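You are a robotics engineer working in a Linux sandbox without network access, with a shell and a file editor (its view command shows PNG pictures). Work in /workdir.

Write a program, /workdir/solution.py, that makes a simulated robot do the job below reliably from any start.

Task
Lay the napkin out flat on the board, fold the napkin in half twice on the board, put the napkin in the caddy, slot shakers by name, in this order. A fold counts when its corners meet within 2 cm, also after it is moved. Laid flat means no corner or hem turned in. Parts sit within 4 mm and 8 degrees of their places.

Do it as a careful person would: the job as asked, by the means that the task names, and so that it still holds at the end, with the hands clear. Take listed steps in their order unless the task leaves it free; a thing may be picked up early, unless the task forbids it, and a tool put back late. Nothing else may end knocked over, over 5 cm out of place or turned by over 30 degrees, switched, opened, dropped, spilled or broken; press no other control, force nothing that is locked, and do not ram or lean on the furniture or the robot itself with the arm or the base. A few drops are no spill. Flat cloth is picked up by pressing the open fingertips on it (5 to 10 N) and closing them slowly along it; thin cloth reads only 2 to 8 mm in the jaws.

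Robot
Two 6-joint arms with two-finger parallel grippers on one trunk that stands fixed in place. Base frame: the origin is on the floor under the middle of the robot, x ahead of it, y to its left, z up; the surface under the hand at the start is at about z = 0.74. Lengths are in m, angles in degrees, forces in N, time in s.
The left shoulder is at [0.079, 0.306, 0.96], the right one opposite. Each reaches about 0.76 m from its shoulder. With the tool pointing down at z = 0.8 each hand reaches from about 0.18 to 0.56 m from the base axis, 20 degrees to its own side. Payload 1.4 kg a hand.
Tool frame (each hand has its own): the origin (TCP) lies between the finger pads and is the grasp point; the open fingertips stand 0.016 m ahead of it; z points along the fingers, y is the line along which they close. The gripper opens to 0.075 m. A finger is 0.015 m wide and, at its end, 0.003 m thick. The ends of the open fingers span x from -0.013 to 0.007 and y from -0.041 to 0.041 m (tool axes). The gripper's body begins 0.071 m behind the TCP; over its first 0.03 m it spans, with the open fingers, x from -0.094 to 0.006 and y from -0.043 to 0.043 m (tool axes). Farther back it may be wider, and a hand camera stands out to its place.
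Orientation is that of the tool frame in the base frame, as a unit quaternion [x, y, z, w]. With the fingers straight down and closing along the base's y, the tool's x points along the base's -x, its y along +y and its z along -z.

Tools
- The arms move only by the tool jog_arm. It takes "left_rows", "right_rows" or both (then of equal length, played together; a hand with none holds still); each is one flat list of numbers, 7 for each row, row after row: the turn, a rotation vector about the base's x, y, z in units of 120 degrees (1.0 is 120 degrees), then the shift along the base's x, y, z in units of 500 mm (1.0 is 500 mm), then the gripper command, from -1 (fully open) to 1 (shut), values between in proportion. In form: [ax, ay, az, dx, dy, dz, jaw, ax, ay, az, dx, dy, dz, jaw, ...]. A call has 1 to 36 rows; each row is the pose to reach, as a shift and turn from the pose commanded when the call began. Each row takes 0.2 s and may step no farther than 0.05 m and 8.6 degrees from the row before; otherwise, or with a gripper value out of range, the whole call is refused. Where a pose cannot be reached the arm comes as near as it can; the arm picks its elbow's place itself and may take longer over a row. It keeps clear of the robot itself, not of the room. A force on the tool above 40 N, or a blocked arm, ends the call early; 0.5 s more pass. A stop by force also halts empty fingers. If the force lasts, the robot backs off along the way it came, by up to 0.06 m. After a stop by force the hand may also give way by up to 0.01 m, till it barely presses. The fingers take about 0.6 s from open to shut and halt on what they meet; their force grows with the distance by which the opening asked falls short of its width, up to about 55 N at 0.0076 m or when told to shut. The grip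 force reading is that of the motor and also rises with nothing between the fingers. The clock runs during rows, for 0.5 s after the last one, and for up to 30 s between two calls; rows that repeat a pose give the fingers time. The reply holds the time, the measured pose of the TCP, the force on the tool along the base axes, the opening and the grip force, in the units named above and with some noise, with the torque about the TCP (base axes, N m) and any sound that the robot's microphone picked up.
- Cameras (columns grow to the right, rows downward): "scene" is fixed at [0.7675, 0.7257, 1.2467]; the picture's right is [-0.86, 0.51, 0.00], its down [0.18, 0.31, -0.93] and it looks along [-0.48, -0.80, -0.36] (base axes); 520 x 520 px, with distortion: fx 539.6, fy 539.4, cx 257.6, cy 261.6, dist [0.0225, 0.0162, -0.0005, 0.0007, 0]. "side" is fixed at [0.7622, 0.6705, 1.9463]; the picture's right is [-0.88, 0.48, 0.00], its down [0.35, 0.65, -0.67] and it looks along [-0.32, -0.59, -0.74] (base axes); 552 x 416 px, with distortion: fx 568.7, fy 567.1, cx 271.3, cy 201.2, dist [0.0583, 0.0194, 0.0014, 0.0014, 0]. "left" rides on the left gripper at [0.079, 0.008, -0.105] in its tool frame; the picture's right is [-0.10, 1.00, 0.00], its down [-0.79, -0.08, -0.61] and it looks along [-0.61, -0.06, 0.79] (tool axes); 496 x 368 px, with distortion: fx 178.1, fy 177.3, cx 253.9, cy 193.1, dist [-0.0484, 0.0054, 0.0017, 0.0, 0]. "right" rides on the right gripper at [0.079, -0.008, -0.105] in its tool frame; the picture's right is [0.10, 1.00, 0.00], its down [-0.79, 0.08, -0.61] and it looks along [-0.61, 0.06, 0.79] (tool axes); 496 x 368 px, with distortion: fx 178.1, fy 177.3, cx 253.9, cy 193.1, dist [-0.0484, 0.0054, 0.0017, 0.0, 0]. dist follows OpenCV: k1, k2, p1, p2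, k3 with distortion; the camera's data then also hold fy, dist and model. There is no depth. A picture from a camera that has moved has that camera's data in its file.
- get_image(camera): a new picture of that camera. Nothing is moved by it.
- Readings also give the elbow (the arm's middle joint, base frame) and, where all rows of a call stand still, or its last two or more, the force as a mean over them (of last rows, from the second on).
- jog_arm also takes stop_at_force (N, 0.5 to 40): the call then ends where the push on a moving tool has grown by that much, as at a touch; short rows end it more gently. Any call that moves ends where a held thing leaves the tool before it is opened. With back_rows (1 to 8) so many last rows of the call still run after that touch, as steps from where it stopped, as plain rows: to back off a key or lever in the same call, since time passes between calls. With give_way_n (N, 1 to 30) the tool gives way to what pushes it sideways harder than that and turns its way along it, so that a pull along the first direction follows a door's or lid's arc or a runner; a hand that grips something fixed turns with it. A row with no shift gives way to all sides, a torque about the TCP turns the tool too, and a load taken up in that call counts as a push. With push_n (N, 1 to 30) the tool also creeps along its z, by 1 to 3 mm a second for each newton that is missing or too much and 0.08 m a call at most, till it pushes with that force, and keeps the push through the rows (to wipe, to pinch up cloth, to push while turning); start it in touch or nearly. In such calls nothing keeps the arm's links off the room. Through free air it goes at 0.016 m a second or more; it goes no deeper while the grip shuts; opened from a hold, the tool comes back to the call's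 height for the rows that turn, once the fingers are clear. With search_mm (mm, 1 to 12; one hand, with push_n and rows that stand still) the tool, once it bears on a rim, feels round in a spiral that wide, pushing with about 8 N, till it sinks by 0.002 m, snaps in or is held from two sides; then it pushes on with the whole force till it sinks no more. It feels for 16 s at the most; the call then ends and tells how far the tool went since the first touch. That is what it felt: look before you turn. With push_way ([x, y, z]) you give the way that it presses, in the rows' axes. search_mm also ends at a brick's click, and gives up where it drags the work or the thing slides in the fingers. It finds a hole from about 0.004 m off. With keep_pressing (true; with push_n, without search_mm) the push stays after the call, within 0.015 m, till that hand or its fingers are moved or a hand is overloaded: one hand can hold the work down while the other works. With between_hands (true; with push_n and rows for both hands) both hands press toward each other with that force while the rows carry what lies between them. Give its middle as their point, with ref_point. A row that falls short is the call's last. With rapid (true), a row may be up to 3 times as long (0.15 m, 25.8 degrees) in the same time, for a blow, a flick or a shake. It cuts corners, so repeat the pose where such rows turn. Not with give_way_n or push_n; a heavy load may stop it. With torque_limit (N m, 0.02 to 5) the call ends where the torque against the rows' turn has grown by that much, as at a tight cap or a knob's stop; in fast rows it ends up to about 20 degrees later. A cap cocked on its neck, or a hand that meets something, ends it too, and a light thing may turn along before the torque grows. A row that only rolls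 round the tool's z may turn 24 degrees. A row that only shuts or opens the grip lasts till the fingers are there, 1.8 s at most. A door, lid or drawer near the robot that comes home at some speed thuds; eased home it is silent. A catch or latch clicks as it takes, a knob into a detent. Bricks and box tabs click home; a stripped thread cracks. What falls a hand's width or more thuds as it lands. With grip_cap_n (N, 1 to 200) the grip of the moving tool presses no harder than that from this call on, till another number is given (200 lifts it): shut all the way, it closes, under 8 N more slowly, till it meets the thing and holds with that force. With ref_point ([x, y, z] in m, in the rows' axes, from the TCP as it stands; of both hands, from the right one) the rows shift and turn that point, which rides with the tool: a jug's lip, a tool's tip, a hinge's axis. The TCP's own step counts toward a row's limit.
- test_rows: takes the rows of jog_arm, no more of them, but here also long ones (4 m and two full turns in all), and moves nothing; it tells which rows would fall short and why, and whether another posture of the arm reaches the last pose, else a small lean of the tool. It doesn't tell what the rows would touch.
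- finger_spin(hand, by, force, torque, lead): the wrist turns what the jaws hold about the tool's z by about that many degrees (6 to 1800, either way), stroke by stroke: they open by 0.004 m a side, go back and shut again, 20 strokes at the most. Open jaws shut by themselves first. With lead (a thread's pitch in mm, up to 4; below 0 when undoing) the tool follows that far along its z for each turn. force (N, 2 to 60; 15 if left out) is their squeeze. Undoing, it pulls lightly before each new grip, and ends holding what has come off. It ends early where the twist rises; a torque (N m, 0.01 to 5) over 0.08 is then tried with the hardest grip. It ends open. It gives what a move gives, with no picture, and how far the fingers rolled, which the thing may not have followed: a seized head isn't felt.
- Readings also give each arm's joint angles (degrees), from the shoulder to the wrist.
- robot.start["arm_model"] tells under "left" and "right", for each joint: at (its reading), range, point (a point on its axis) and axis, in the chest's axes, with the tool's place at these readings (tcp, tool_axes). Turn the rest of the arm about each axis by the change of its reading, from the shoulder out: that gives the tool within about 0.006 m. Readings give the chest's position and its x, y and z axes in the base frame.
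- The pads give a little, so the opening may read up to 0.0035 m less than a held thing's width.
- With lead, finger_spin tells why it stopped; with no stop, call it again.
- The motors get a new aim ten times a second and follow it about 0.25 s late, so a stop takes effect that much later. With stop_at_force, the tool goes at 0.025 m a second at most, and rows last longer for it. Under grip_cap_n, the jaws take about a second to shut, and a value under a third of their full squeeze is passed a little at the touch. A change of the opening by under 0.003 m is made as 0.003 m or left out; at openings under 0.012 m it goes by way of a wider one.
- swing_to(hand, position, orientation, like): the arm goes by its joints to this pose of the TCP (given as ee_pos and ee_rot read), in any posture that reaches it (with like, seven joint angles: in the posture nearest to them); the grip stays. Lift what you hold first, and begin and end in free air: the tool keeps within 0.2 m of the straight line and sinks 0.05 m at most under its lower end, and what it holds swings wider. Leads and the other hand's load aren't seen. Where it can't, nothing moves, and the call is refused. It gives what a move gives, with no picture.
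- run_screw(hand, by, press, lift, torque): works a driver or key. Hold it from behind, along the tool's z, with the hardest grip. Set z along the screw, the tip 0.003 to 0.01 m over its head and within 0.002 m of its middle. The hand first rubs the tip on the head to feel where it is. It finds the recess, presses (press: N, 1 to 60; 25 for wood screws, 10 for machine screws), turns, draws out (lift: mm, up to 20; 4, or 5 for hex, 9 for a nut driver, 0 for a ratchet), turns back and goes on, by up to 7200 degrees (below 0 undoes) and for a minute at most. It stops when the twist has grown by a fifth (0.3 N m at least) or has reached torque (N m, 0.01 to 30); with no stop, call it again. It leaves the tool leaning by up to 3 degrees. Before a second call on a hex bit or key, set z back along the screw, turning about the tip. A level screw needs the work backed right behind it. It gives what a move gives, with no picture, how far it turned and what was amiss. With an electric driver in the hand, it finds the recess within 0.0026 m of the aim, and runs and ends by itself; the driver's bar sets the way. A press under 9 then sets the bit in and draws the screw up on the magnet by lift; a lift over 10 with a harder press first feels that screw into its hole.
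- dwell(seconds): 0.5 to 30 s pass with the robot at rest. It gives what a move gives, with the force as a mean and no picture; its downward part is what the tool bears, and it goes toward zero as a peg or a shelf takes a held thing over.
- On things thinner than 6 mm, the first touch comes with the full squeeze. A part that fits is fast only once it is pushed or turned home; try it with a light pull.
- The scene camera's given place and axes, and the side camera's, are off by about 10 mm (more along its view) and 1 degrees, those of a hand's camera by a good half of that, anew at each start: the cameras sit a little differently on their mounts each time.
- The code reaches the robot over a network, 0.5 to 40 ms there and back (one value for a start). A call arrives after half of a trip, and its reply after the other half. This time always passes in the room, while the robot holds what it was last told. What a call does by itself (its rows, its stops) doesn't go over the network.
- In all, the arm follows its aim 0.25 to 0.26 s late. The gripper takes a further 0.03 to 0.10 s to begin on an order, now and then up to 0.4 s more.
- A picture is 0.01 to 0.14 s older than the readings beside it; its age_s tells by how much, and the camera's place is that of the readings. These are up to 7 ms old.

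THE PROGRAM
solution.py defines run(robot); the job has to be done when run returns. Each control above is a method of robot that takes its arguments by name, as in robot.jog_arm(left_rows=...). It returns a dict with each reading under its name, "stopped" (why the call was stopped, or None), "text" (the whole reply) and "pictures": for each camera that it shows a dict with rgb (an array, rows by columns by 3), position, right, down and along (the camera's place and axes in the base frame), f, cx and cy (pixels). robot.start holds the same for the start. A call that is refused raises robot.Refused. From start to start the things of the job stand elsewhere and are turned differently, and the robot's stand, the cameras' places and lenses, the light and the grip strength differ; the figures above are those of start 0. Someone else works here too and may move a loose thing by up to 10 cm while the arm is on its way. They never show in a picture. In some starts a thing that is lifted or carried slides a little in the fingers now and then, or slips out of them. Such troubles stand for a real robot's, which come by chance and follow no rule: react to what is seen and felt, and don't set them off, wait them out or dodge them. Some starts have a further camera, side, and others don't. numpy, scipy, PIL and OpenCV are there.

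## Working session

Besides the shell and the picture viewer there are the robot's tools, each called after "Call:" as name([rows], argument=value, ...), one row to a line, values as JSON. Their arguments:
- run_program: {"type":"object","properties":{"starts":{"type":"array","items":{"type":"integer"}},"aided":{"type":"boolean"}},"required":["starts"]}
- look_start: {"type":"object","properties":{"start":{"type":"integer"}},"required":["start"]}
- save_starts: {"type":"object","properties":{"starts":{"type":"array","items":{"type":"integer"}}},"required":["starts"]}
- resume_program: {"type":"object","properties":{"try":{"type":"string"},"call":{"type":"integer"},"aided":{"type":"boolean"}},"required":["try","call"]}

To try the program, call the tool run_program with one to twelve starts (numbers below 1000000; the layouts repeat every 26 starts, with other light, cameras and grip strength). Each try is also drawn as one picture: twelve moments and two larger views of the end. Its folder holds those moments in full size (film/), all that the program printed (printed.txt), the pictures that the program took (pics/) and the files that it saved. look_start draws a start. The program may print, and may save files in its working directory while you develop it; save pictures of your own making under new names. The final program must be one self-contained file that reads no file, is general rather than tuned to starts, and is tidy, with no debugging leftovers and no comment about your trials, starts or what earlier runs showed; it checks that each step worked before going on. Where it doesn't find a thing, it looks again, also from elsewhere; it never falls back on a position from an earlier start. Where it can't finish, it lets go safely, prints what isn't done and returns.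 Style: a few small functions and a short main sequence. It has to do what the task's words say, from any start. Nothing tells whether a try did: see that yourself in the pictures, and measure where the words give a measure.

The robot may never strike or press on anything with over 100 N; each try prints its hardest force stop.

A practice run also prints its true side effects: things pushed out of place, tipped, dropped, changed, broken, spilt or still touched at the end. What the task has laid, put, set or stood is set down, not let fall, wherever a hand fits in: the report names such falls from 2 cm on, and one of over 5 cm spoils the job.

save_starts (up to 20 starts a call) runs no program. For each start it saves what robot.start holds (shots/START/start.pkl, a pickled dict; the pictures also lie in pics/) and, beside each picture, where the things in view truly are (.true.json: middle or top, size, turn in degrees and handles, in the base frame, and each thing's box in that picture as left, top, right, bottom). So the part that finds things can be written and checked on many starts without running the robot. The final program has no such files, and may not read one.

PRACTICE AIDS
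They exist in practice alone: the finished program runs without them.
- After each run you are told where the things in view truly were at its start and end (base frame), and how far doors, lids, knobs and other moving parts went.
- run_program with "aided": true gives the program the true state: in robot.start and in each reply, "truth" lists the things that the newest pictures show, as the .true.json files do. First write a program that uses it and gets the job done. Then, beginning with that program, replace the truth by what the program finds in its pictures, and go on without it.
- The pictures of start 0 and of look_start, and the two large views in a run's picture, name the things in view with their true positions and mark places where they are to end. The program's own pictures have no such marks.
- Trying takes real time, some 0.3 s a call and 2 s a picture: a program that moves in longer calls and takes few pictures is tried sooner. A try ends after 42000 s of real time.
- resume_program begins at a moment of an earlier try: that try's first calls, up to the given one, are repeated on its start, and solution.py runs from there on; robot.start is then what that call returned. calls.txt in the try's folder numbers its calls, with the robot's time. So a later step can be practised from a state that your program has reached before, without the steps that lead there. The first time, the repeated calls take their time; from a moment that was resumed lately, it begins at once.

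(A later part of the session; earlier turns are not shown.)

```bash
cd /workdir; cat dev/debug.py exp/base.py exp/wrap.py; cat tmp/st2.py tmp/rep.py tmp/ed.py
```

```text
# ---- development only
import pickle, os, time, sys, traceback
np.set_printoptions(suppress=True, linewidth=200, precision=3)
class Spy:
    def __init__(s, robot):
        s.r, s.start, s.Refused, s.n = robot, robot.start, robot.Refused, 0
        s.truth = robot.start.get("truth"); s.calls = []; s.t = 0; s.boards = [t for t in s.truth or [] if t["name"] == "board"]
    def __getattr__(s, name):
        def call(**kw):
            if s.t > CAP[0] or time.time() > WALL[0]: raise TimeoutError("cap")
            r = getattr(s.r, name)(**kw); s.n += 1; s.t = r.get("t", s.t)
            if r.get("truth"): s.truth = r["truth"]
            s.boards = s.boards or [t for t in s.truth or [] if t["name"] == "board"]
            if r.get("stopped"): log("STOPPED", r["stopped"])
            for k in r:
                if "out of reach" in k or "short" in k: log(k, r[k])
            s.calls.append((name, kw, {k: v for k, v in r.items() if k != "pictures"}))
            return r
        return call
SPY = [None]; CAP = [1500]; WALL = [time.time() + 1e5]
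def log(*a):
    with open("log.txt", "a") as f: print("[%d %.0fs]" % (SPY[0].n, SPY[0].t), *a, file=f)
def truth(name, key="centre"):
    v = np.array([t[key] for t in SPY[0].truth if t["name"] == name and key in t][0])
    if RIG and key in ("centre", "top", "own_corners", "corners"):
        b = [t for t in SPY[0].boards if "yaw" in t][0]
        v = apply(RIG[0].world.frame("board") @ np.linalg.inv(pose([*b.get("top", b.get("centre"))[:2], TABLE_Z], turn(np.radians(b["yaw"] + 90) * UP))), v)
    return v
RIG = []; LIGHT = [None]
def snap(tag, cams=("scene",)):
    for c in cams:
        if c in ("side",) and c not in SIDE: continue
        im = SPY[0].get_image(camera=c)["pictures"][c]["rgb"]
        cv2.imwrite("s%03d_%s_%s.png" % (SPY[0].n, tag, c), im[..., ::-1])
    t = [t for t in SPY[0].truth or [] if t["name"] == "napkin"]
    if t: log("snap", tag, t[0]["own_corners"], {k: v for k, v in t[0].items() if k not in ("own_corners", "corners", "name")})
SIDE = ["side"]
def keep(tag, obj):
    pickle.dump(obj.__dict__ if isinstance(obj, View) else obj, open("k%03d_%s.pkl" % (SPY[0].n, tag), "wb"))
def checkpoint(rig, **extra):
    pickle.dump(({k: v for k, v in rig.__dict__.items() if k not in ("robot", "world")}, rig.world.state, rig.world.covariance, dict(extra, start=LIGHT[0], boards=SPY[0].boards)), open("cp%03d.pkl" % SPY[0].n, "wb"))
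    log("checkpoint")
def restore(robot, path, start):
    class R0: pass
    d, state, covariance, extra = pickle.load(open(path, "rb"))
    r0 = R0(); r0.start = extra.get("start") or pickle.load(open("/workdir/shots/%d/start.pkl" % start, "rb")); LIGHT[0] = dict(r0.start, pictures={})
    rig = Rig(r0); rig.world.state, rig.world.covariance = state, covariance
    if extra.get("boards"): SPY[0].boards = extra["boards"]
    rig.__dict__.update(d); rig.robot = robot
    RIG[:] = [rig]
    if 'left_ee_pos' in robot.start: rig.reading = robot.start
    return rig, extra
def run(robot):
    SPY[0] = Spy(robot); LIGHT[0] = dict(robot.start, pictures={})
    try: experiment(SPY[0])
    except Exception: log(traceback.format_exc())
    finally: pickle.dump(SPY[0].calls, open("calls.pkl", "wb"))
X, Y = np.eye(3)[:2]
START = int(os.getcwd().split("start")[-1].split("_")[0]) if "start" in os.getcwd() else 0
def state(rig, tag, cams=()):
    for c in cams or ("scene",):
        im = SPY[0].get_image(camera=c)["pictures"][c]["rgb"]
        if cams: cv2.imwrite("s%03d_%s_%s.png" % (SPY[0].n, tag, c), im[..., ::-1])
    C = truth("napkin", "own_corners"); B = truth("board", "top")
    d = lambda i, j: int(round(1000 * np.linalg.norm(C[i] - C[j])))
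    log("@" + tag, ((C - B) * 1000).round().astype(int).tolist(), "sides", [d(0, 1), d(1, 2), d(2, 3), d(3, 0)], "diag", [d(0, 2), d(1, 3)],
        "open", truth("napkin", "lies_open"), "top", int(1000 * (truth("napkin", "top_z") - BOARD_Z)))
    return C
def resumed(robot, run, k):
    import glob
    return restore(robot, sorted(glob.glob("/workdir/runs/%s_start%d/cp*.pkl" % (run, START)))[k], START)[0]
def variant():
    L = open("/workdir/tmp/queue.txt").read().split("\n"); open("/workdir/tmp/queue.txt", "w").write("\n".join(L[1:]))
    log("variant", L[0]); return eval("dict(" + L[0] + ")")
def spread(C):
    return int(1000 * max(np.linalg.norm(a - b) for a in C for b in C))

def truth_now(rig):
    SPY[0].get_image(camera="scene"); return truth("napkin", "own_corners")
def pairs(rig, tag):
    """corners relative to the board, in the order far-left, near-left, near-right, far-right of the flat napkin"""
    C = truth_now(rig)[[1, 2, 3, 0]]; D = ((C - board_top(rig)[:3, 3]) * 1000).round().astype(int)
    log("#" + tag, D.tolist(), "L", (D[0] - D[1]).tolist(), "R", (D[3] - D[2]).tolist(), "spread", spread(C)); return C
AID = [True]
def note(rig, tag, views, napkin=None, point=None):
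    C = None
    line = ""
    if SPY[0].truth:
        C = truth("napkin", "own_corners"); B = board_top(rig)[:3, 3]
        err = [int(1000 * np.linalg.norm((C - p)[:, :2], axis=1).min()) for p in napkin.corners] if napkin else None
        line = "z%s open %.2f err %s" % (((C - B)[:, 2] * 1000).round().astype(int), truth("napkin", "lies_open"), np.array(err))
    if napkin: log("@" + tag[:6], line, "A%.2f" % napkin.area, (napkin.sides() * 1000).astype(int), "b%s" % np.array([int(1000 * napkin.bluntness(k)) for k in range(4)]))
    pickle.dump(dict(views=[dict(v.__dict__, rgb=v.rgb.astype(np.float16), free=v.free.astype(np.uint8)) for v in views], state=rig.world.state, C=C, open=truth("napkin", "lies_open") if C is not None else 0), open("k%03d_%s.pkl" % (SPY[0].n, tag), "wb"))
    z = BOARD_Z if point is None else point[2]
    g = Grid(board_top(rig)[:3, 3] if point is None else point, (0.44, 0.44) if point is None else (0.3, 0.3), 0.001); P = [g.picture(v, z + 0.002) for v in views]
    w = [s * (1e-6 + np.exp(-np.linalg.norm(g.xy - v.place[:2] - [0.05, 0], axis=-1) / 0.01 + 20)) for (c, s), v in zip(P, views)]
    im = np.clip(sum(c * k[..., None] for (c, s), k in zip(P, w)) / (sum(w)[..., None] + 1e-12), 0, 255).astype(np.uint8)[..., ::-1].copy()
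    for c in [] if C is None else C: cv2.circle(im, tuple(int(k) for k in g.cell(c)[::-1]), 4, (0, 255, 0), 1)
    for c in napkin.corners if napkin else []: cv2.circle(im, tuple(int(k) for k in g.cell(c)[::-1]), 2, (255, 255, 0), -1)
    cv2.imwrite("s%03d_%s.png" % (SPY[0].n, tag), im[::-1, ::-1]); checkpoint(rig)
TAG = ["start"]
_nob = napkin_on_board
def napkin_on_board(rig, views):
    n = _nob(rig, views); RIG[:] = [rig]; note(rig, TAG[0], views, n); return n
_pick_up = pick_up
ROCK = []
def rocked(rig, axes): ROCK.append([round(float(a @ rig.reading[h + "_torque"]) * 100) for h, a in axes.items()] + [round(rig.reading[h + "_contact_force"][2]) for h in axes])
def pick_up(rig, pinches, *a, **k):
    ROCK[:] = []; ok = _pick_up(rig, pinches, *a, **k); log("rock", np.array(ROCK).T.tolist())
    log("pick", ok, [(h[0], "t%d" % round(np.degrees(np.arccos(-p.pose(rig, h)[2, 2]))), ((rig.tip(h) - p.middle - p.drift * p.bite)[:2] * 1000).round().astype(int).tolist(), rig.gap(h)) for h, p in pinches.items()])
    return ok
def tagged(name):
    f = globals()[name]
    def g(*a, **k):
        TAG[0] = name[:11]; return f(*a, **k)
    globals()[name] = g
for name in ("draw_corners_out", "unroll_corner", "first_fold", "push_away", "second_fold"): tagged(name)

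def peeked(rig, hand, seen, spot, outward, both):
    snap2("peek", hand); C = truth("napkin", "own_corners"); near = np.argsort(np.linalg.norm((C - spot)[:, :2], axis=1))[:2]
    really = (C[near, 2] - BOARD_Z).min() > 0.025
    log("peek", both, really, seen and round(1000 * (seen.farthest(outward) - spot) @ outward), mm(C[near] - rig.tip(hand)), rig.gap(hand)); return both
def closed_truly(rig):
    return round(heading_of(truth("napkin") - truth("napkin", "own_corners").mean(0)))
def mm(v): return (np.asarray(v) * 1000).round().astype(int).tolist()
def snap2(tag, cam="scene"):
    im = SPY[0].get_image(camera=cam)["pictures"][cam]
    if cam != "scene":
        return cv2.imwrite("s%03d_%s.png" % (SPY[0].n, tag), cv2.resize(im["rgb"][10:330, 94:414], (440, 440))[..., ::-1])
    v = View(im); u = v.project(truth("napkin", "own_corners").mean(0) + 0.02 * UP).astype(int)
    a = np.pad(im["rgb"], ((120, 120), (120, 120), (0, 0)))[u[1]:u[1] + 240, u[0]:u[0] + 240]
    if a.size: cv2.imwrite("s%03d_%s.png" % (SPY[0].n, tag), cv2.resize(a, (440, 440))[..., ::-1])
def probe(tag):
    rig = RIG[0]; snap2("p" + tag); C = truth("napkin", "own_corners"); B = board_top(rig)[:3, 3]
    log("#" + tag, ((C - B) * 1000).round().astype(int).tolist(), "tips", [((rig.tip(h) - B) * 1000).round().astype(int).tolist() for h in HANDS], [rig.gap(h) for h in HANDS]); return C
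def result(rig, tag):
    C = truth_now(rig); D = ((C - board_top(rig)[:3, 3]) * 1000).round().astype(int)
    order = min(([0, 1, 2, 3], [0, 3, 1, 2], [0, 2, 1, 3]), key=lambda o: np.linalg.norm(D[o[0]] - D[o[1]]) + np.linalg.norm(D[o[2]] - D[o[3]]))
    log("=" + tag, D.tolist(), "pairs", [(D[order[k]] - D[order[k + 1]]).tolist() for k in (0, 2)], "spread", spread(C), "open", truth("napkin", "lies_open"), "top", int(1000 * (truth("napkin", "top_z") - BOARD_Z)))

def shaker_truth(rig):
    SPY[0].get_image(camera="scene"); return {t["name"].split()[0]: t for t in SPY[0].truth if t["name"].endswith("shaker")}
def in_caddy(p):
    c = [t for t in SPY[0].truth + SPY[0].start.get("truth", []) if t["name"] == "caddy"][0]; o = np.array(c["top"]) + [0.036, 0, -0.006] if "top" in c else np.array(c["centre"]) - [0, 0, 0.015]
    return np.array(p) - o
def held_truth():
    S = [t for t in SPY[0].truth if t["name"].endswith("shaker")]
    t = max(S, key=lambda t: t["centre"][2]) if HELD[0] is None else ([t for t in S if t["name"].startswith(HELD[0])] or [None])[0]
    return t and (t["name"][:3], (in_caddy(t["centre"]) * 1000).round().astype(int).tolist(), t["tilt"])
HELD = [None]
def aligned(rig, hand, miss):
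    if SPY[0].truth: log("  miss", (miss * 1000).round(1), "true", held_truth(), "gap", rig.gap(hand))
def pressed(rig, hand, h):
    snap2("pressed", hand)
    if SPY[0].truth: log("  pressed %.1f" % (h * 1000), "true", held_truth(), "F", rig.reading[hand + "_contact_force"])
def taken(rig, hand, tilt, name):
    HELD[0] = name; log("taken", hand, tilt, name, hand and rig.gap(hand), hand and hand in rig.loads and (rig.loads[hand][8:].mean(0) * 1000).round(1)); checkpoint(rig)
_look = Rig.look
def look(self, hand, rough=False):
    v = _look(self, hand, rough)
    if any(n > 25 and f < 0.3 * n for f, n in v.edge_counts.values()): log("few edges", {k: (int(a), int(b)) for k, (a, b) in v.edge_counts.items()})
    if TAG[0] == "shakers":
        pickle.dump(dict(view=dict(v.__dict__, rgb=v.rgb.astype(np.float16), free=v.free.astype(np.uint8)), state=self.world.state, hand=hand, truth=SPY[0].truth, load=self.loads.get(hand)), open("v%03d.pkl" % SPY[0].n, "wb"))
    return v
Rig.look = look
_cbp = cap_by_parallax
def cap_by_parallax(views, near):
    r = _cbp(views, near); log("  cap", None if r is None else ((r - near) * 1000).round(1), None if r is None else round(r[2], 3)); return r
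def stage(rig, name, f, *a):
    try: return f(rig, *a)
    except Unfinished as e: log("UNFINISHED", name, e)
def saved_napkin(rig, run, call):
    import glob
    views = []
    for d in pickle.load(open(glob.glob("/workdir/runs/%s_start%d/k%03d_*.pkl" % (run, START, call))[0], "rb"))["views"]:
        v = View.__new__(View); v.__dict__.update(d, rgb=d["rgb"].astype(np.float32), free=d["free"].astype(np.float32)); views.append(v)
    return _nob(rig, views)
def at_call(robot, run, call):
    rig = restore(robot, "/workdir/runs/%s_start%d/cp%03d.pkl" % (run, START, call), START)[0]; log("clock", time.strftime("%H:%M:%S")); return rig
def relook(rig, hand):
    try: napkin_on_board(rig, [rig.look(hand)])
    except Exception as e: log("relook", e)
import sys,glob,re,numpy as np
runs=sys.argv[1].split(',')
for d in sorted(d for r in runs for d in glob.glob('/workdir/runs/%s_*'%r)):
    s=d.split('start')[-1]; side=None; stage=1
    try: L=open(d+'/log.txt').read().split('\n')
    except Exception: continue
    for l in L:
        m=re.search(r'\] side (-?1)',l)
        if m: side=int(m.group(1)); print('==',s,'L%d'%(int(s)%26),'side',side,L[0].split('] ',1)[-1])
        if re.search('TROUBLE|Unfinished:|Timeout.*: cap|STOPPED|slid|pick False|peek False|no room',l): print('     !',l[:130])
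        m=re.search(r'\[(\d+) (\d+)s\] [#=](\w+) (\[\[.*?\]\])',l)
        if m:
            t=m.group(3); C=np.array(eval(m.group(4))); T=re.search(r'tips (\[\[.*?\]\])',l); T=T and np.array(eval(T.group(1)))
            if t=='placed': stage=1
            if t=='heldA': stage=2
            if t not in sys.argv[2].split(','): continue
            f=lambda v:'%4d%4d%3d'%tuple(v)
            if stage==1 or t=='again': print('   %4ss %-9s'%(m.group(2),t),'C2-C1',f(C[2]-C[1]),'| C3-C0',f(C[3]-C[0]),'| C1',f(C[1]),'C0',f(C[0]),'' if T is None else '| tips '+f(T[0]-C[1])+' '+f(T[1]-C[0]))
            else:
                order=[0,3,2,1] if side==-1 else [1,2,3,0]; D=C[order]-C[order[0]]
                print('   %4ss %-9s'%(m.group(2),t),' | '.join(f(v) for v in D[1:]),'| sp %d xy %d'%(max(np.linalg.norm(a-b) for a in C for b in C),max(np.linalg.norm((a-b)[:2]) for a in C for b in C)),'base',f(C[order[0]]),'' if T is None or t in('heldC','carried') else 'tip'+f(T[1 if side==-1 else 0]-C[order[0]]))
import sys,glob,cv2,numpy as np,re
# usage: rep.py run 'logregex' 'pat,pat' width rows_per_start(last n pictures) [starts]
run,rx,pats,w=sys.argv[1],sys.argv[2],sys.argv[3],int(sys.argv[4]); per=int(sys.argv[5]) if len(sys.argv)>5 else 1
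ds=sorted((d for r in run.split(',') for d in glob.glob('/workdir/runs/%s_*'%r)),key=lambda d:(d.split('/')[-1][:3],int(d.split('start')[-1])))
if len(sys.argv)>6: ds=[d for d in ds if d.split('start')[-1] in sys.argv[6].split(',')]
rows=[]
for d in ds:
    s=d.split('start')[-1]
    if rx:
        for l in open(d+'/log.txt'):
            if re.search(rx,l): print(s,re.sub(r', ',',',l.rstrip().split('] ',1)[-1])[:210])
    ims=[]
    for p in pats.split(',') if pats else []:
        fs=sorted(glob.glob(d+'/s[0-9]*_'+p+'.png')); im=cv2.imread(fs[-1]) if fs else np.zeros((w,w,3),np.uint8)
        im=cv2.resize(im,(w,w),interpolation=cv2.INTER_AREA); cv2.putText(im,s+' '+p,(3,12),0,0.42,(0,255,255),1); ims.append(im)
    if ims: rows.append(np.hstack(ims))
if rows:
    while len(rows)%per: rows.append(rows[0]*0)
    cv2.imwrite('/workdir/tmp/m.png',np.vstack([np.hstack(rows[i:i+per]) for i in range(0,len(rows),per)]))
def sub(f,a,b):
    f='/workdir/'+(f if '/' in f else 'parts/'+f); s=open(f).read(); assert s.count(a)==1,(f,a,s.count(a)); open(f,'w').write(s.replace(a,b))
def cut(f,a,b,new):
    f='/workdir/'+(f if '/' in f else 'parts/'+f); s=open(f).read(); i=s.index(a); j=s.index(b,i) if b else len(s); open(f,'w').write(s[:i]+new+s[j:])
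```

```bash
cd /workdir; python3 tmp/st2.py 122 placed,pinned,smoothed,strip,low,downA,opened,square,again,swivelled,caddy | cut -c1-170
```

```text
== 3276 L0 side -1 V {'PIN_LEAN': (0, None)}
    133s placed    C2-C1   28 -24  0 | C3-C0    8  14 26 | C1  -81 169  1 C0 -109-146  1 | tips   26 -24 10   13  17 12
    135s pinned    C2-C1   26 -24  0 | C3-C0    9  12 18 | C1  -81 168  1 C0 -109-145  1 | tips   26 -23  4   15  15  3
    138s smoothed  C2-C1   23 -16  0 | C3-C0    2  17 12 | C1  -88 169  1 C0 -102-155  1 | tips   35 -28  5    4  27  4
    147s strip     C2-C1   11 -10  4 | C3-C0    2  16 13 | C1  -96 178  1 C0 -105-143  1 
     ! [119 158s] slid [0, -22, 0]
    162s again     C2-C1   12  -9  4 | C3-C0    4  15 13 | C1  -95 160  1 C0 -108-160  1 
    213s low         -1  11  8 |   12  10 33 |   17  15 21 | sp 36 xy 22 base -137 -37  1 tip  12  17 23
    222s downA       -2  11  7 |    6   6 24 |   10  14 13 | sp 25 xy 17 base -139 -36  1 tip   6  16 16
    223s opened      -4  10  4 |   -9  -4 21 |    2  10 14 | sp 23 xy 17 base -138 -36  1 tip   4  17 16
    232s square      -4  10  1 |  -14 -10  0 |    0   8 10 | sp 24 xy 22 base -138 -36  1 
    254s swivelled   11  -1  1 |   -3  17  0 |    7  -4  9 | sp 24 xy 23 base -137  48  1 
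    285s caddy       10  -5  1 |   -4   9  0 |    3 -15 10 | sp 26 xy 25 base  -98-255-15 
== 3277 L1 side -1 V {'PIN_LEAN': (5, 5)}
    211s placed    C2-C1   38 -15  5 | C3-C0   18  14 27 | C1 -202 134 -1 C0 -211-187 -8 | tips   34 -14 14   30  22 20
    213s pinned    C2-C1   39 -15  2 | C3-C0   19  13 16 | C1 -202 134 -1 C0 -213-186 -5 | tips   35 -15  7   32  21  9
    215s smoothed  C2-C1   40 -13  0 | C3-C0   20  12 10 | C1 -197 129  1 C0 -203-194  0 | tips   23  -2  3   19  31  5
    223s strip     C2-C1   33  -2  1 | C3-C0   16  11  8 | C1 -197 128  1 C0 -205-192 -2 
     ! [157 233s] slid [33, -1, 0]
    237s again     C2-C1   33  -2  1 | C3-C0   18  10  5 | C1 -176 125  1 C0 -182-188  1 
     ! [171 247s] slid [19, 0, 0]
    252s again     C2-C1   33  -1  1 | C3-C0   17  11  5 | C1 -164 123  1 C0 -169-189  1 
     ! [207 286s] no room at 32
    298s low         16  14  5 |   77  66  6 |   16  16 26 | sp 101 xy 101 base -155-137  1 tip  14  19 22
    306s downA       12  14  1 |   77  63  6 |   17  21 18 | sp 99 xy 99 base -155-137  1 tip  11  21 13
    308s pinned      13  14  0 |   77  63  6 |   17  21 10 | sp 99 xy 99 base -155-137  1 tip  12  21  4
    310s smoothed    12  13  0 |   75  59  6 |   12  18 12 | sp 95 xy 95 base -152-131  1 tip   4   7  3
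    319s square      12  14  1 |   79  59  6 |    7  13 11 | sp 98 xy 98 base -156-133  1 
== 3278 L2 side 1 V {'PIN_LEAN': (0, 0)}
     ! [85 126s] pick False [('l', 't9', [-9, 3], 0.0), ('r', 't0', [-8, 4], 0.0021)]
    186s placed    C2-C1   22 -16 18 | C3-C0    7  14 14 | C1 -144 142  1 C0 -146-174  1 | tips   22 -19 12   13  16 11
    188s pinned    C2-C1   21 -18  6 | C3-C0    6  13  7 | C1 -142 143  1 C0 -146-174  1 | tips   21 -21 -2   13  17  3
    190s smoothed  C2-C1    4 -14  5 | C3-C0   -4  18  2 | C1 -142 147  1 C0 -136-182  0 | tips   21 -23 -1    0  27  4
    198s strip     C2-C1    3  -7  1 | C3-C0   -4  18  2 | C1 -148 137  1 C0 -136-183  1 
     ! [156 219s] peek False False 29 [[-41, -50, -41], [-12, 13, 1]] 0.0014
    229s again     C2-C1    5  -4  1 | C3-C0   12  30  0 | C1 -153 122  1 C0 -137-187  1 
     ! [173 238s] slid [0, 18, 0]
    243s again     C2-C1    5  -3  1 | C3-C0   12  31  0 | C1 -156 135  1 C0 -136-178  1 
     ! [194 260s] peek False False 36 [[-45, -50, -34], [-8, 8, 1]] 0.0014
    270s again     C2-C1    5  -3  1 | C3-C0   20  27 -8 | C1 -158 125  1 C0 -143-182  9 
     ! [212 281s] slid [0, 19, 0]
    286s again     C2-C1    6  -3  1 | C3-C0   18  28 -7 | C1 -160 139  1 C0 -141-172  8 
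    335s low          8   1  1 |   27  -4 16 |   17   4 37 | sp 40 xy 27 base -146  53  1 tip  28  -1 18
    342s downA        8   0  1 |   21 -28 13 |   24 -21 37 | sp 48 xy 35 base -139  55  1 tip  25 -21 14
    344s pinned       8   0  1 |   25 -30  5 |   29 -23 29 | sp 47 xy 39 base -139  55  1 tip  30 -23  5
    347s smoothed     8   0  1 |   14 -27  4 |   39 -46 39 | sp 71 xy 60 base -143  57  0 tip  32 -24  4
     ! TimeoutError: cap
== 3279 L3 side -1 V {'PIN_LEAN': (5, None)}
    331s placed    C2-C1   24 -19  0 | C3-C0   14   6 16 | C1 -154 129  1 C0 -163-185  1 | tips   28 -15 11   21  12 12
    334s pinned    C2-C1   25 -19  0 | C3-C0   16   6  6 | C1 -154 129  1 C0 -164-185  1 | tips   29 -15 11   23  12  2
    336s smoothed  C2-C1   19  -5  2 | C3-C0    4  15  4 | C1 -146 124  1 C0 -151-199  1 | tips   14  -4 10    7  27  3
    344s strip     C2-C1    8  -2  1 | C3-C0    5  14  3 | C1 -153 123  1 C0 -152-197  0 
     ! [282 387s] no room at 32
    398s low          4   9  2 |   28  -1 31 |   25  11 19 | sp 41 xy 28 base -166-135  1 tip  21  14 20
    406s downA        5   8  1 |   34   9 22 |   32  24 14 | sp 42 xy 40 base -170-123  1 tip  26  28 16
    407s opened       4   7  1 |   11   3 33 |   24  20 22 | sp 38 xy 31 base -170-123  1 tip  26  28 16
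     ! TimeoutError: cap
== 3282 L6 side -1 V {'PIN_LEAN': (0, None)}
    212s placed    C2-C1   26 -22  6 | C3-C0   23  19 21 | C1 -149 137  1 C0 -142-182  1 | tips   27 -22 12   21  18 11
    214s pinned    C2-C1   26 -23  0 | C3-C0   24  19 14 | C1 -149 137  1 C0 -143-182  1 | tips   27 -23  6   23  18  3
    217s smoothed  C2-C1   12 -21  0 | C3-C0    1  13 12 | C1 -150 140  1 C0 -127-185  1 | tips   29 -27  7    5  20  3
    225s strip     C2-C1   12 -19  1 | C3-C0    5  10 12 | C1 -162 142  1 C0 -134-172  1 
    272s low          9  10 12 |    4  13 31 |   13  15 23 | sp 33 xy 19 base -147-114  1 tip  10  17 21
    284s downA        6   6  8 |    2   5 25 |   11  11 18 | sp 25 xy 15 base -148-115  1 tip   7  15 17
    285s opened       6   3  1 |   -9  -3 20 |    1  11 16 | sp 24 xy 17 base -149-116  0 tip   8  17 18
    294s square       6   3  2 |  -12  -8  7 |   -1   9 12 | sp 21 xy 21 base -148-117  1 
    316s swivelled   -2  -8  2 |    1  13  6 |    7  -7 12 | sp 21 xy 21 base  -98  28  1 
     ! TimeoutError: cap
== 3283 L7 side -1 V {'PIN_LEAN': (5, 5)}
    127s placed    C2-C1   30 -23  9 | C3-C0    5   8 16 | C1  -92 130  1 C0  -91-189  1 | tips   27 -21 11   14  14 13
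    130s pinned    C2-C1   29 -24  1 | C3-C0    5   8  9 | C1  -90 130  1 C0  -92-189  0 | tips   26 -23  3   14  13  4
    132s smoothed  C2-C1   13  -9  8 | C3-C0   -2  14  0 | C1  -84 123  1 C0  -81-199  1 | tips   13  -9  3    1  23  4
    140s strip     C2-C1    4  -6  5 | C3-C0   -1  14  0 | C1  -85 124  1 C0  -83-197  1 
    188s low          0  10  1 |   10  16 34 |   22  14 23 | sp 38 xy 26 base  -78-122  1 tip  23  14 22
    195s downA        0  10  0 |    6  15 33 |   18  13 22 | sp 36 xy 22 base  -78-121  1 tip  20  13 20
    196s pinned       0  10  0 |    6  15 32 |   18  13 22 | sp 35 xy 22 base  -78-121  1 tip  20  13 20
    198s smoothed     0  10  0 |    3  -9 10 |   14   1  6 | sp 21 xy 19 base  -79-121  1 tip  12   5 13
    207s square       0  10  0 |    3  -9 10 |   14   1  6 | sp 21 xy 19 base  -79-121  1 
    230s swivelled   10   2  0 |  -10  -2  7 |    2 -13  6 | sp 21 xy 20 base  -63   7  1 
    260s caddy        3  -8  0 |  -11   8  7 |  -11  -3  4 | sp 22 xy 21 base  -11-280-15 
== 3285 L9 side 1 V {'PIN_LEAN': (5, None)}
    203s placed    C2-C1   29 -16  9 | C3-C0   21  30 33 | C1 -113 134  1 C0  -96-185  1 | tips   25 -19 11   15  19 12
    205s pinned    C2-C1   27 -16  1 | C3-C0   21  30 19 | C1 -112 134  1 C0  -96-185  1 | tips   24 -19  3   15  20 -3
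    208s smoothed  C2-C1   13  -2  6 | C3-C0   17  20 23 | C1 -107 127  1 C0 -107-175  1 | tips   12  -4  4   28   8 -4
    217s strip     C2-C1    9  -4  5 | C3-C0   17   9 20 | C1 -107 131  1 C0 -110-175  1 
    265s low         12  -5  5 |   28   1 31 |   31   0 27 | sp 41 xy 31 base -112  48  1 tip  37  -3 19
    273s downA       11  -5  3 |   21  -5 34 |   25  -6 31 | sp 40 xy 25 base -113  47  1 tip  27 -13 23
    274s opened      11  -6  1 |  -16  -9 12 |  -24 -13 16 | sp 38 xy 35 base -115  46  1 tip  -5 -26 13
    284s square      11  -6  1 |  -16  -7  0 |  -25 -10  0 | sp 36 xy 36 base -115  46  1 
    301s swivelled    2 -11  1 |  -15   9  0 |  -22  15  2 | sp 35 xy 35 base  -81  73  1 
    328s caddy       -2 -13  0 |    8  21  0 |  -12  22  0 | sp 36 xy 36 base  -26-265-15 
== 3287 L11 side -1 V {'PIN_LEAN': (0, 0)}
    204s placed    C2-C1   32 -23 13 | C3-C0    7  14 27 | C1 -144 137  1 C0 -148-182  1 | tips   29 -21 11    8  17 13
    206s pinned    C2-C1   32 -23  5 | C3-C0    8  14 19 | C1 -144 137  1 C0 -148-182  0 | tips   30 -22  3   10  17  4
    209s smoothed  C2-C1   23 -12  6 | C3-C0    3  16 11 | C1 -146 134  1 C0 -137-193  0 | tips   32 -21  4   -4  30  5
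    217s strip     C2-C1   18 -11  6 | C3-C0    4  14 10 | C1 -148 131  1 C0 -139-191  1 
    266s low          5  10  9 |   21  10 21 |   16   8 30 | sp 34 xy 23 base -151 -88  1 tip  19  15 21
    279s downA        3  10  7 |   19  15 16 |   19  15 25 | sp 34 xy 24 base -150 -95  1 tip  15  18 14
    281s pinned       3  10  6 |   23  16  6 |   23  16 16 | sp 32 xy 28 base -150 -95  1 tip  20  19  4
    283s smoothed     2   9  3 |    2   4  4 |   14   6  6 | sp 16 xy 15 base -144 -87  1 tip   8   4  2
    292s square       2  10  2 |    1   2  3 |    4   4 10 | sp 11 xy 10 base -146 -89  1 
    313s swivelled    9  -3  3 |    1  -2  4 |    4  -6 12 | sp 14 xy 9 base -141  24  1 
     ! TimeoutError: cap
== 3289 L13 side -1 V {'PIN_LEAN': (0, 0)}
     ! [128 169s] pick False [('l', 't9', [-8, -1], 0.0), ('r', 't0', [-2, -1], 0.0021)]
    263s placed    C2-C1   16 -27  1 | C3-C0   -1  18 13 | C1 -132 153  1 C0 -112-165  1 | tips   30 -18 10    5  24 12
    265s pinned    C2-C1   16 -27  3 | C3-C0    1  18  5 | C1 -132 153  1 C0 -112-165  1 | tips   31 -19  8    6  23  3
    267s smoothed  C2-C1   17 -28  7 | C3-C0   12  11  1 | C1 -147 163  1 C0 -124-156  1 | tips   43 -29  9   23  10  4
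    276s strip     C2-C1    9 -11  2 | C3-C0    7  12  1 | C1 -154 167  1 C0 -124-153  1 
     ! [216 287s] slid [0, -24, 0]
    292s again     C2-C1    9 -11  2 | C3-C0    7  13  1 | C1 -153 149  1 C0 -128-171  1 
    345s low         12   9  1 |   15   6 26 |   23   5 20 | sp 30 xy 23 base -159  17  1 tip  23   5 20
    353s downA       10   9  1 |   15  17 26 |   19  15 16 | sp 34 xy 24 base -159  16  1 tip  15  13 14
    355s pinned      11   9  1 |   12  20 17 |   16  17  8 | sp 28 xy 23 base -156  14  0 tip  13  16  5
    358s smoothed    12  10  1 |   10  19 19 |   18  19  9 | sp 28 xy 26 base -151  19  0 tip   2   5  3
    367s square      12  10  0 |   -1  -6  6 |    8  11 16 | sp 21 xy 20 base -154  19  1 
    388s swivelled   10 -12  0 |  -10  -2  0 |    7  -8 12 | sp 22 xy 22 base -155  86  1 
     ! TimeoutError: cap
     ! TimeoutError: cap
== 3290 L14 side 1 V {'PIN_LEAN': (0, None)}
     ! TimeoutError: cap
== 3295 L19 side -1 V {'PIN_LEAN': (5, 5)}
    140s placed    C2-C1   29 -25 14 | C3-C0   10  14 24 | C1 -103 154  1 C0 -132-163  1 | tips   26 -25 12   14  16 11
    142s pinned    C2-C1   30 -25  5 | C3-C0   11  13 18 | C1 -103 153  1 C0 -132-163  0 | tips   27 -25  3   17  17  4
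    144s smoothed  C2-C1   20 -10  1 | C3-C0    0  19  5 | C1  -98 145  1 C0 -121-177  0 | tips   16  -9  3    2  32  5
    152s strip     C2-C1   13  -1  1 | C3-C0    1  19  4 | C1  -99 143  1 C0 -122-177  1 
     ! [116 168s] pick False [('r', 't24', [3, 18], 0.0)]
    179s again     C2-C1    9  -2  1 | C3-C0    4  18  6 | C1 -109 172  1 C0 -136-144  1 
     ! [154 216s] no room at 32
     ! [155 216s] no room at 39
     ! [156 216s] no room at 46
     ! [157 218s] TROUBLE the napkin was lost while it was being folded
     ! [159 218s] STOPPED stopped in row 2 (left hand): the arm was blocked (arm near the other arm); the commanded pose is now the measu
    223s again     C2-C1    2  -3  1 | C3-C0    6  16  6 | C1  -88 200  1 C0 -143 -99  1 
     ! [176 236s] slid [0, -33, 0]
    243s again     C2-C1    1  -2  1 | C3-C0    7  15  5 | C1  -85 177  1 C0 -147-129  1 
     ! [204 272s] pick False [('l', 't3', [14, 11], 0.0391)]
     ! [212 280s] pick False [('l', 't3', [21, 13], 0.043)]
     ! [227 296s] pick False [('l', 't2', [-3, 4], 0.0)]
    310s again     C2-C1   -3  -8  1 | C3-C0    8  14  5 | C1  -63 192  1 C0 -157 -95  1 
     ! [244 321s] slid [0, -25, 0]
    328s again     C2-C1   -2  -8  0 | C3-C0    7  14  5 | C1  -64 179  1 C0 -159-115  1 
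     ! [265 348s] peek False True -5 [[2, 14, -7], [0, 3, -4]] 0.0027
    360s again     C2-C1   -6  -8  2 | C3-C0    9  14  5 | C1  -44 187  1 C0 -166 -77  1 
     ! <run_path>.Unfinished: the napkin is not folded twice
== 3298 L22 side -1 V {'PIN_LEAN': (5, None)}
    134s placed    C2-C1   32 -23 12 | C3-C0   15   2  8 | C1 -123 122  1 C0 -139-197  1 | tips   27 -24 11   23  17 11
    136s pinned    C2-C1   31 -23  4 | C3-C0   16   2  1 | C1 -123 122  1 C0 -139-197  1 | tips   27 -24  2   24  17  4
    139s smoothed  C2-C1   16  -9  1 | C3-C0    4  18  2 | C1 -115 113  1 C0 -128-211  1 | tips   12  -9  2    9  30  4
    148s strip     C2-C1   11  -3  1 | C3-C0    5  17  2 | C1 -119 116  1 C0 -130-206  1 
    195s low          3  15  2 |   30   8 18 |   23  13 18 | sp 35 xy 31 base -149-122  1 tip  20  13 20
    204s downA        4  15  1 |   30   7 13 |   22  11 15 | sp 33 xy 30 base -158-120  1 tip  20  13 16
    205s opened       3  15  2 |   11  -3 26 |    7   5 17 | sp 31 xy 19 base -157-120  0 tip  21  12 18
    214s square       3  14  1 |    1 -10  9 |    4   3  5 | sp 25 xy 24 base -158-120  1 
    236s swivelled   14  -5  1 |   -9   3  9 |    3  -4  5 | sp 25 xy 24 base -104  29  1 
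    260s caddy        8 -12  1 |   -8   5  9 |    0  -5  5 | sp 24 xy 23 base  -74-257-15 
```

```bash
cd /workdir; cat parts/80_shakers.py; grep -n "log(\|probe\|snap2\|TAG\|result(" parts/10_geometry.py parts/20_view.py parts/30_world.py parts/40_rig.py parts/70_shaker_sight.py
```

```text
# ---------------------------------------------------------------- handling the shakers

GRIP_DEPTH = 0.012                                 # how far below its top a shaker is held
SHAKER_GRIP = 35
CARRY_Z = 0.9
# Where a shaker is tried in its slot, ahead of the hand and to its left, till it sinks in.
TRIALS = np.array([[1, 0, 0], [5, 0, 0], [-3, 0, 0], [1, 3.5, 0], [1, -3.5, 0]]) / 1000


def grip_poses(rig, hand, top, tilt, offsets):
    """Those poses for holding a standing shaker that the hand can take; `offsets` turn it from facing straight out."""
    poses = (tool_pose(top - GRIP_DEPTH * UP, rig.bearing(hand, top) + offset, tilt, held=np.zeros(3)) for offset in offsets)
    return [T for T in poses if all(rig.reaches(hand, shifted(T, z * UP)) for z in (0.04, 0)) and rig.allows(hand, T)]


def least_tilt(rig, hand, tops, most=54):
    """The least tilt with which the hand can hold a shaker at all these places; close to its base it leans inward."""
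    distances = [rig.distance(hand, top) for top in tops]
    if min(distances) < 0.215:
        tilts, offsets = range(0, -31, -6), (0, 105, -105)
    else:
        tilts, offsets = range(3 * max(int((max(distances) - 0.52) / 0.012), 0), most + 1, 3), (0,)
    return next((tilt for tilt in tilts if all(grip_poses(rig, hand, top, tilt, offsets) for top in tops)), None)


def roomiest_grip(rig, hand, top, tilt, neighbours):
    """The pose for holding a shaker that keeps the fingers off its neighbours, or None."""
    def room(T):
        fingers = apply(T, [[-0.004, -0.032, 0], [-0.004, 0.032, 0]])
        return min([0.036] + [np.linalg.norm((finger - beside)[:2]) for finger in fingers for beside in neighbours])
    return max(grip_poses(rig, hand, top, tilt, sorted(range(-105, 106, 15), key=abs)), key=room, default=None)


def holds_shaker(rig, hand):
    return 0.03 < rig.gap(hand) < 0.04


def clamp(rig, hand):
    """Shuts the hand; returns whether it holds a shaker, and takes it away again if not."""
    rig.grip({hand: 0.0}, grip_cap_n=SHAKER_GRIP)
    rig.grip({hand: 0.0}, rows=3)
    if not holds_shaker(rig, hand):
        release(rig, hand, 0.058)
    return holds_shaker(rig, hand)


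def release(rig, hand, opening=0.044):
    rig.loads.pop(hand, None)
    rig.grip({hand: opening})
    rig.grip({hand: opening}, rows=2)
    rig.rise([hand], CLEAR_Z, 0.08)


def note_load(rig, hand, shaker):
    """Notes where the held shaker is in the hand; the jaws have centred it between them."""
    top = apply(np.linalg.inv(rig.tool(hand)), shaker.top) * [1, 0, 1]
    axis = unit(shaker.axis @ rig.tool(hand)[:3, :3] * [1, 0, 1])
    ring = [SHAKER_RADIUS * (np.cos(a) * LEFT + np.sin(a) * np.cross(axis, LEFT)) for a in np.arange(8) * np.pi / 4]
    rig.loads[hand], rig.handled = np.r_[top - SHAKER_HEIGHT * axis + ring, top + ring], shaker.names[0]


def take_standing(rig, hand, shaker, target):
    """Looks closely at a standing shaker and grips it; returns it with its name, or None if it is not in the hand."""
    above = shifted(target, 0.055 * UP)
    aside = 0.08 * above[:3, 1] * np.sign(above[:3, 1] @ (AHEAD / 2 - shaker.top))
    rig.openings[hand] = 0.058
    rig.travel({hand: shifted(above, aside + 0.02 * UP)})
    views = [rig.look(hand)]
    rig.go({hand: above})
    views.append(rig.look(hand))
    top = cap_by_parallax(views, shaker.top)
    if top is None:
        return None
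    names = names_for(views, top, shaker.names)[:1]
    top += (rig.tool(hand) - views[1].tool)[:3, 3]
    target = shifted(target, top - shaker.top)
    if rig.go({hand: shifted(target, 0.035 * UP)}, 0.1) or rig.go({hand: target}, 0.08):
        return None
    rig.settle({hand: target}, 0.001)
    shaker = Shaker(top, UP, names)
    if not clamp(rig, hand):
        return None
    note_load(rig, hand, shaker)
    return shaker


def take_lying(rig, hand, shaker, target):
    """Lets the open fingers down on both sides of a lying shaker and shuts them; returns whether it is in the hand."""
    above = {hand: shifted(target, 0.04 * UP)}
    rig.openings[hand] = 0.06
    if rig.travel(above):
        return False
    rig.settle(above, 0.002)
    rig.grip({hand: 0.06}, rows=16, **pressing(3)); probe_shaker(rig, hand, "down")
    if not clamp(rig, hand):
        return False
    note_load(rig, hand, shaker); probe_shaker(rig, hand, "clamped")
    return True


def held_foot(rig, hand, tool):
    return apply(tool, rig.loads[hand][:8].mean(0))


def carry(rig, hand, target, height):
    """Carries the held shaker to this pose but for a little height; returns whether it got there."""
    if not holds_shaker(rig, hand) or rig.rise([hand], CARRY_Z):
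        return False
    return not (rig.travel({hand: shifted(target, (height + 0.02) * UP)}, CARRY_Z) or
                rig.go({hand: shifted(target, height * UP)}, 0.08)) and holds_shaker(rig, hand)


def set_down(rig, hand, target):
    """Puts the held shaker on the board; returns whether it stayed in the hand so far."""
    for _ in range(3):
        if carry(rig, hand, target, 0.01):
            break
    held = holds_shaker(rig, hand); probe_shaker(rig, hand, "over")
    if held:
        rig.grip({hand: 0.0}, rows=8, **pressing(3))
    release(rig, hand); probe_shaker(rig, hand, "set")
    return held


def centre_over(rig, hand, foot):
    """Steers the held shaker over this point of the caddy by sight, only ever downward; returns whether nothing stopped it."""
    for step, height in enumerate((0.04, 0.034, 0.031, 0.031, 0.031, 0.031)):
        seen = held_foot(rig, hand, rig.look(hand).tool)
        miss = apply(rig.world.frame("caddy"), foot + height * UP) - seen; aligned(rig, hand, miss)
        if step >= 2 and np.linalg.norm(miss[:2]) < 0.0011:
            break
        gain = 0.9 if np.linalg.norm(miss[:2]) > 0.004 else 0.65
        if rig.go({hand: [shifted(rig.tool(hand), np.r_[gain * miss[:2], 0.8 * min(miss[2], 0)])] * 3}, 0.05):
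            return False
    return True


def insert(rig, hand, target, foot):
    """Brings the held shaker over its slot and lets it sink in; returns whether it is seated."""
    def height():
        return held_foot(rig, hand, rig.tool(hand))[2] - TABLE_Z - foot[2]

    if not carry(rig, hand, target, 0.05):
        return False
    for trial in TRIALS @ yawed(heading_of(-target[:3, 0])).T:
        if not centre_over(rig, hand, foot + trial):
            break
        rig.grip({hand: 0.0}, rows=13, **pressing(4)); pressed(rig, hand, height())
        if 0.005 < height() < 0.019:
            rig.grip({hand: 0.0}, rows=8, **pressing(5)); pressed(rig, hand, height())
        if height() < 0.016:
            return holds_shaker(rig, hand)
        rig.go({hand: shifted(rig.tool(hand), 0.022 * UP)}, 0.08)
    return False


def relay_top(rig):
    """The place on the board where one hand leaves a shaker for the other."""
    return onto_board(rig, (0.38, 0), 0.06) + SHAKER_HEIGHT * UP


def plan_grip(rig, top, goal, neighbours):
    """The hand, tilt and pose for taking a standing shaker to its slot, or else to the board."""
    most = 27 if neighbours else 54
    plans = [(hand, place, most) for place, nearest in ((goal, goal), (relay_top(rig), top))
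             for hand in sorted(HANDS, key=lambda hand: rig.distance(hand, nearest))]
    for hand, place, most in plans + [(rig.nearer(top), relay_top(rig), 54)]:
        tilt = least_tilt(rig, hand, [top, place], most)
        target = None if tilt is None else roomiest_grip(rig, hand, top, tilt, neighbours)
        if target is not None and rig.have_room(rig.ways({hand: target})):
            return hand, tilt, target
        if target is not None: log("  no room", hand, tilt)
    return None, None, None


def move_standing(rig, shaker, neighbours, slots):
    """Takes a standing shaker to its slot, or to the board if no hand reaches both; returns it as it is left."""
    hand, tilt, grip = plan_grip(rig, shaker.top, slot_top(rig, slots[shaker.names[0]]), neighbours)
    shaker = hand and take_standing(rig, hand, shaker, grip); taken(rig, hand, tilt, shaker and shaker.names[0])
    if not shaker:
        return None
    foot, grip = slots[shaker.names[0]], rig.tool(hand)
    goal = slot_top(rig, foot)
    target = roomiest_grip(rig, hand, goal, tilt, [goal + 0.049 * LEFT, goal - 0.049 * LEFT])
    if target is not None and insert(rig, hand, target, foot):
        release(rig, hand)
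        return shaker._replace(top=slot_top(rig, foot))
    target = roomiest_grip(rig, hand, relay_top(rig), tilt, neighbours)
    if target is not None:
        shaker, grip = shaker._replace(top=relay_top(rig)), target
    return shaker if set_down(rig, hand, grip) else None


def uprighting(rig, shaker):
    """The hand that can stand up a shaker lying on the board, with its poses for gripping it and for setting it down."""
    held = at_height(shaker.top - 0.018 * shaker.axis, BOARD_Z)
    grip = tool_pose(held + SHAKER_RADIUS * UP, heading_of(shaker.axis), -35, held=np.zeros(3))
    low_parts = [held - 0.03 * shaker.axis, held, held + 0.1 * shaker.axis]
    if all_on_board(rig, low_parts, 0.015) and low_parts[2][0] > 0.26:
        for hand in sorted(HANDS, key=lambda hand: rig.distance(hand, held)):
            if all(rig.reaches(hand, shifted(grip, z * UP)) for z in (0, 0.05)):
                target = roomiest_grip(rig, hand, relay_top(rig) - 0.006 * UP, 55, [])
                if target is not None:
                    return hand, grip, target
    return None


def lay_ready(rig, shaker):
    """Takes a lying shaker to the board and lays it so that a hand can stand it up; returns it as it is left."""
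    middle = middle_of(shaker)
    hand = rig.nearer(middle)
    bearing = rig.bearing(hand, middle)
    grip = rig.eased(hand, tool_pose(middle, bearing + wrap(heading_of(shaker.axis) - bearing, 180), held=np.zeros(3)))
    for y in (0, -0.06, 0.06):
        place = onto_board(rig, onto_board(rig, (0.37, 0), 0.08) + y * LEFT, 0.08) + SHAKER_RADIUS * UP
        for heading in range(-165, 181, 15):
            laid = shaker._replace(top=place + SHAKER_HEIGHT / 2 * direction(heading), axis=direction(heading))
            target = pose(place, yawed(heading - heading_of(shaker.axis))) @ shifted(grip, -middle)
            if abs(wrap(heading_of(-target[:3, 0]) - rig.bearing(hand, place))) < 105 and all(
                    uprighting(rig, laid._replace(axis=direction(heading + play))) for play in (-10, 10)):
                target = rig.eased(hand, target); log("lay", hand, y, heading, round(np.degrees(np.arccos(-target[2, 2]))))
                return laid if take_lying(rig, hand, shaker, grip) and set_down(rig, hand, target) else None
    return None


def move_lying(rig, shaker):
    """Stands a lying shaker up, or lays it ready for that; returns it as it is left."""
    shaker = see_lying(rig, shaker)
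    plan = shaker and uprighting(rig, shaker)
    if not plan:
        return shaker and lay_ready(rig, shaker)
    hand, grip, target = plan; log("upright", hand)
    stood = take_lying(rig, hand, shaker, grip) and set_down(rig, hand, target)
    return Shaker(relay_top(rig), UP, shaker.names) if stood else None


def bring_home(rig, shaker, neighbours, slots):
    """Moves a shaker on till it is in its slot; returns its name, or None if it went astray."""
    for _ in range(6):
        shaker = move_standing(rig, shaker, neighbours, slots) if shaker.axis[2] else move_lying(rig, shaker)
        if not shaker:
            break
        if np.linalg.norm(shaker.top - slot_top(rig, slots[shaker.names[0]])) < 0.01:
            return shaker.names[0]
        neighbours = []
    return None


def slot_shakers(rig):
    slots, waiting, astray = read_labels(rig), list(NAMES), []
    for _ in range(7):
        found, astray = find_shakers(rig, slots, waiting, astray), []; log("found", [(mm(s.top), s.axis[2]) for s in found])
        for k, shaker in enumerate(found):
            shaker = shaker._replace(names=[name for name in shaker.names if name in waiting])
            name = shaker.names and bring_home(rig, shaker, [beside.top for beside in found[k + 1:]], slots)
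            waiting = [other for other in waiting if other != name]
            if not name:
                astray = [at_height(min(map(rig.tip, HANDS), key=UP.dot), BOARD_Z)]; log("astray", mm(astray[0]))
                if all_on_board(rig, astray, -0.02):
                    break
        if not found or not waiting:
            waiting = unslotted(rig, slots); log("unslotted", waiting)
            if not found or not waiting:
                break
    if waiting:
        raise Unfinished("not in their slots: " + ", ".join(waiting))
parts/20_view.py:14:    logs = np.log(np.maximum(rgb, 0) + 4)
parts/70_shaker_sight.py:49:    light = np.log(rgb.mean(-1) + 8)
parts/70_shaker_sight.py:105:    light, alike = np.log(rgb + 8), likeness(rgb, name) * seen
parts/70_shaker_sight.py:126:    log("  lying", name, "%.2f" % best, found and (mm(middle_of(found)), round(heading_of(found.axis))))
```

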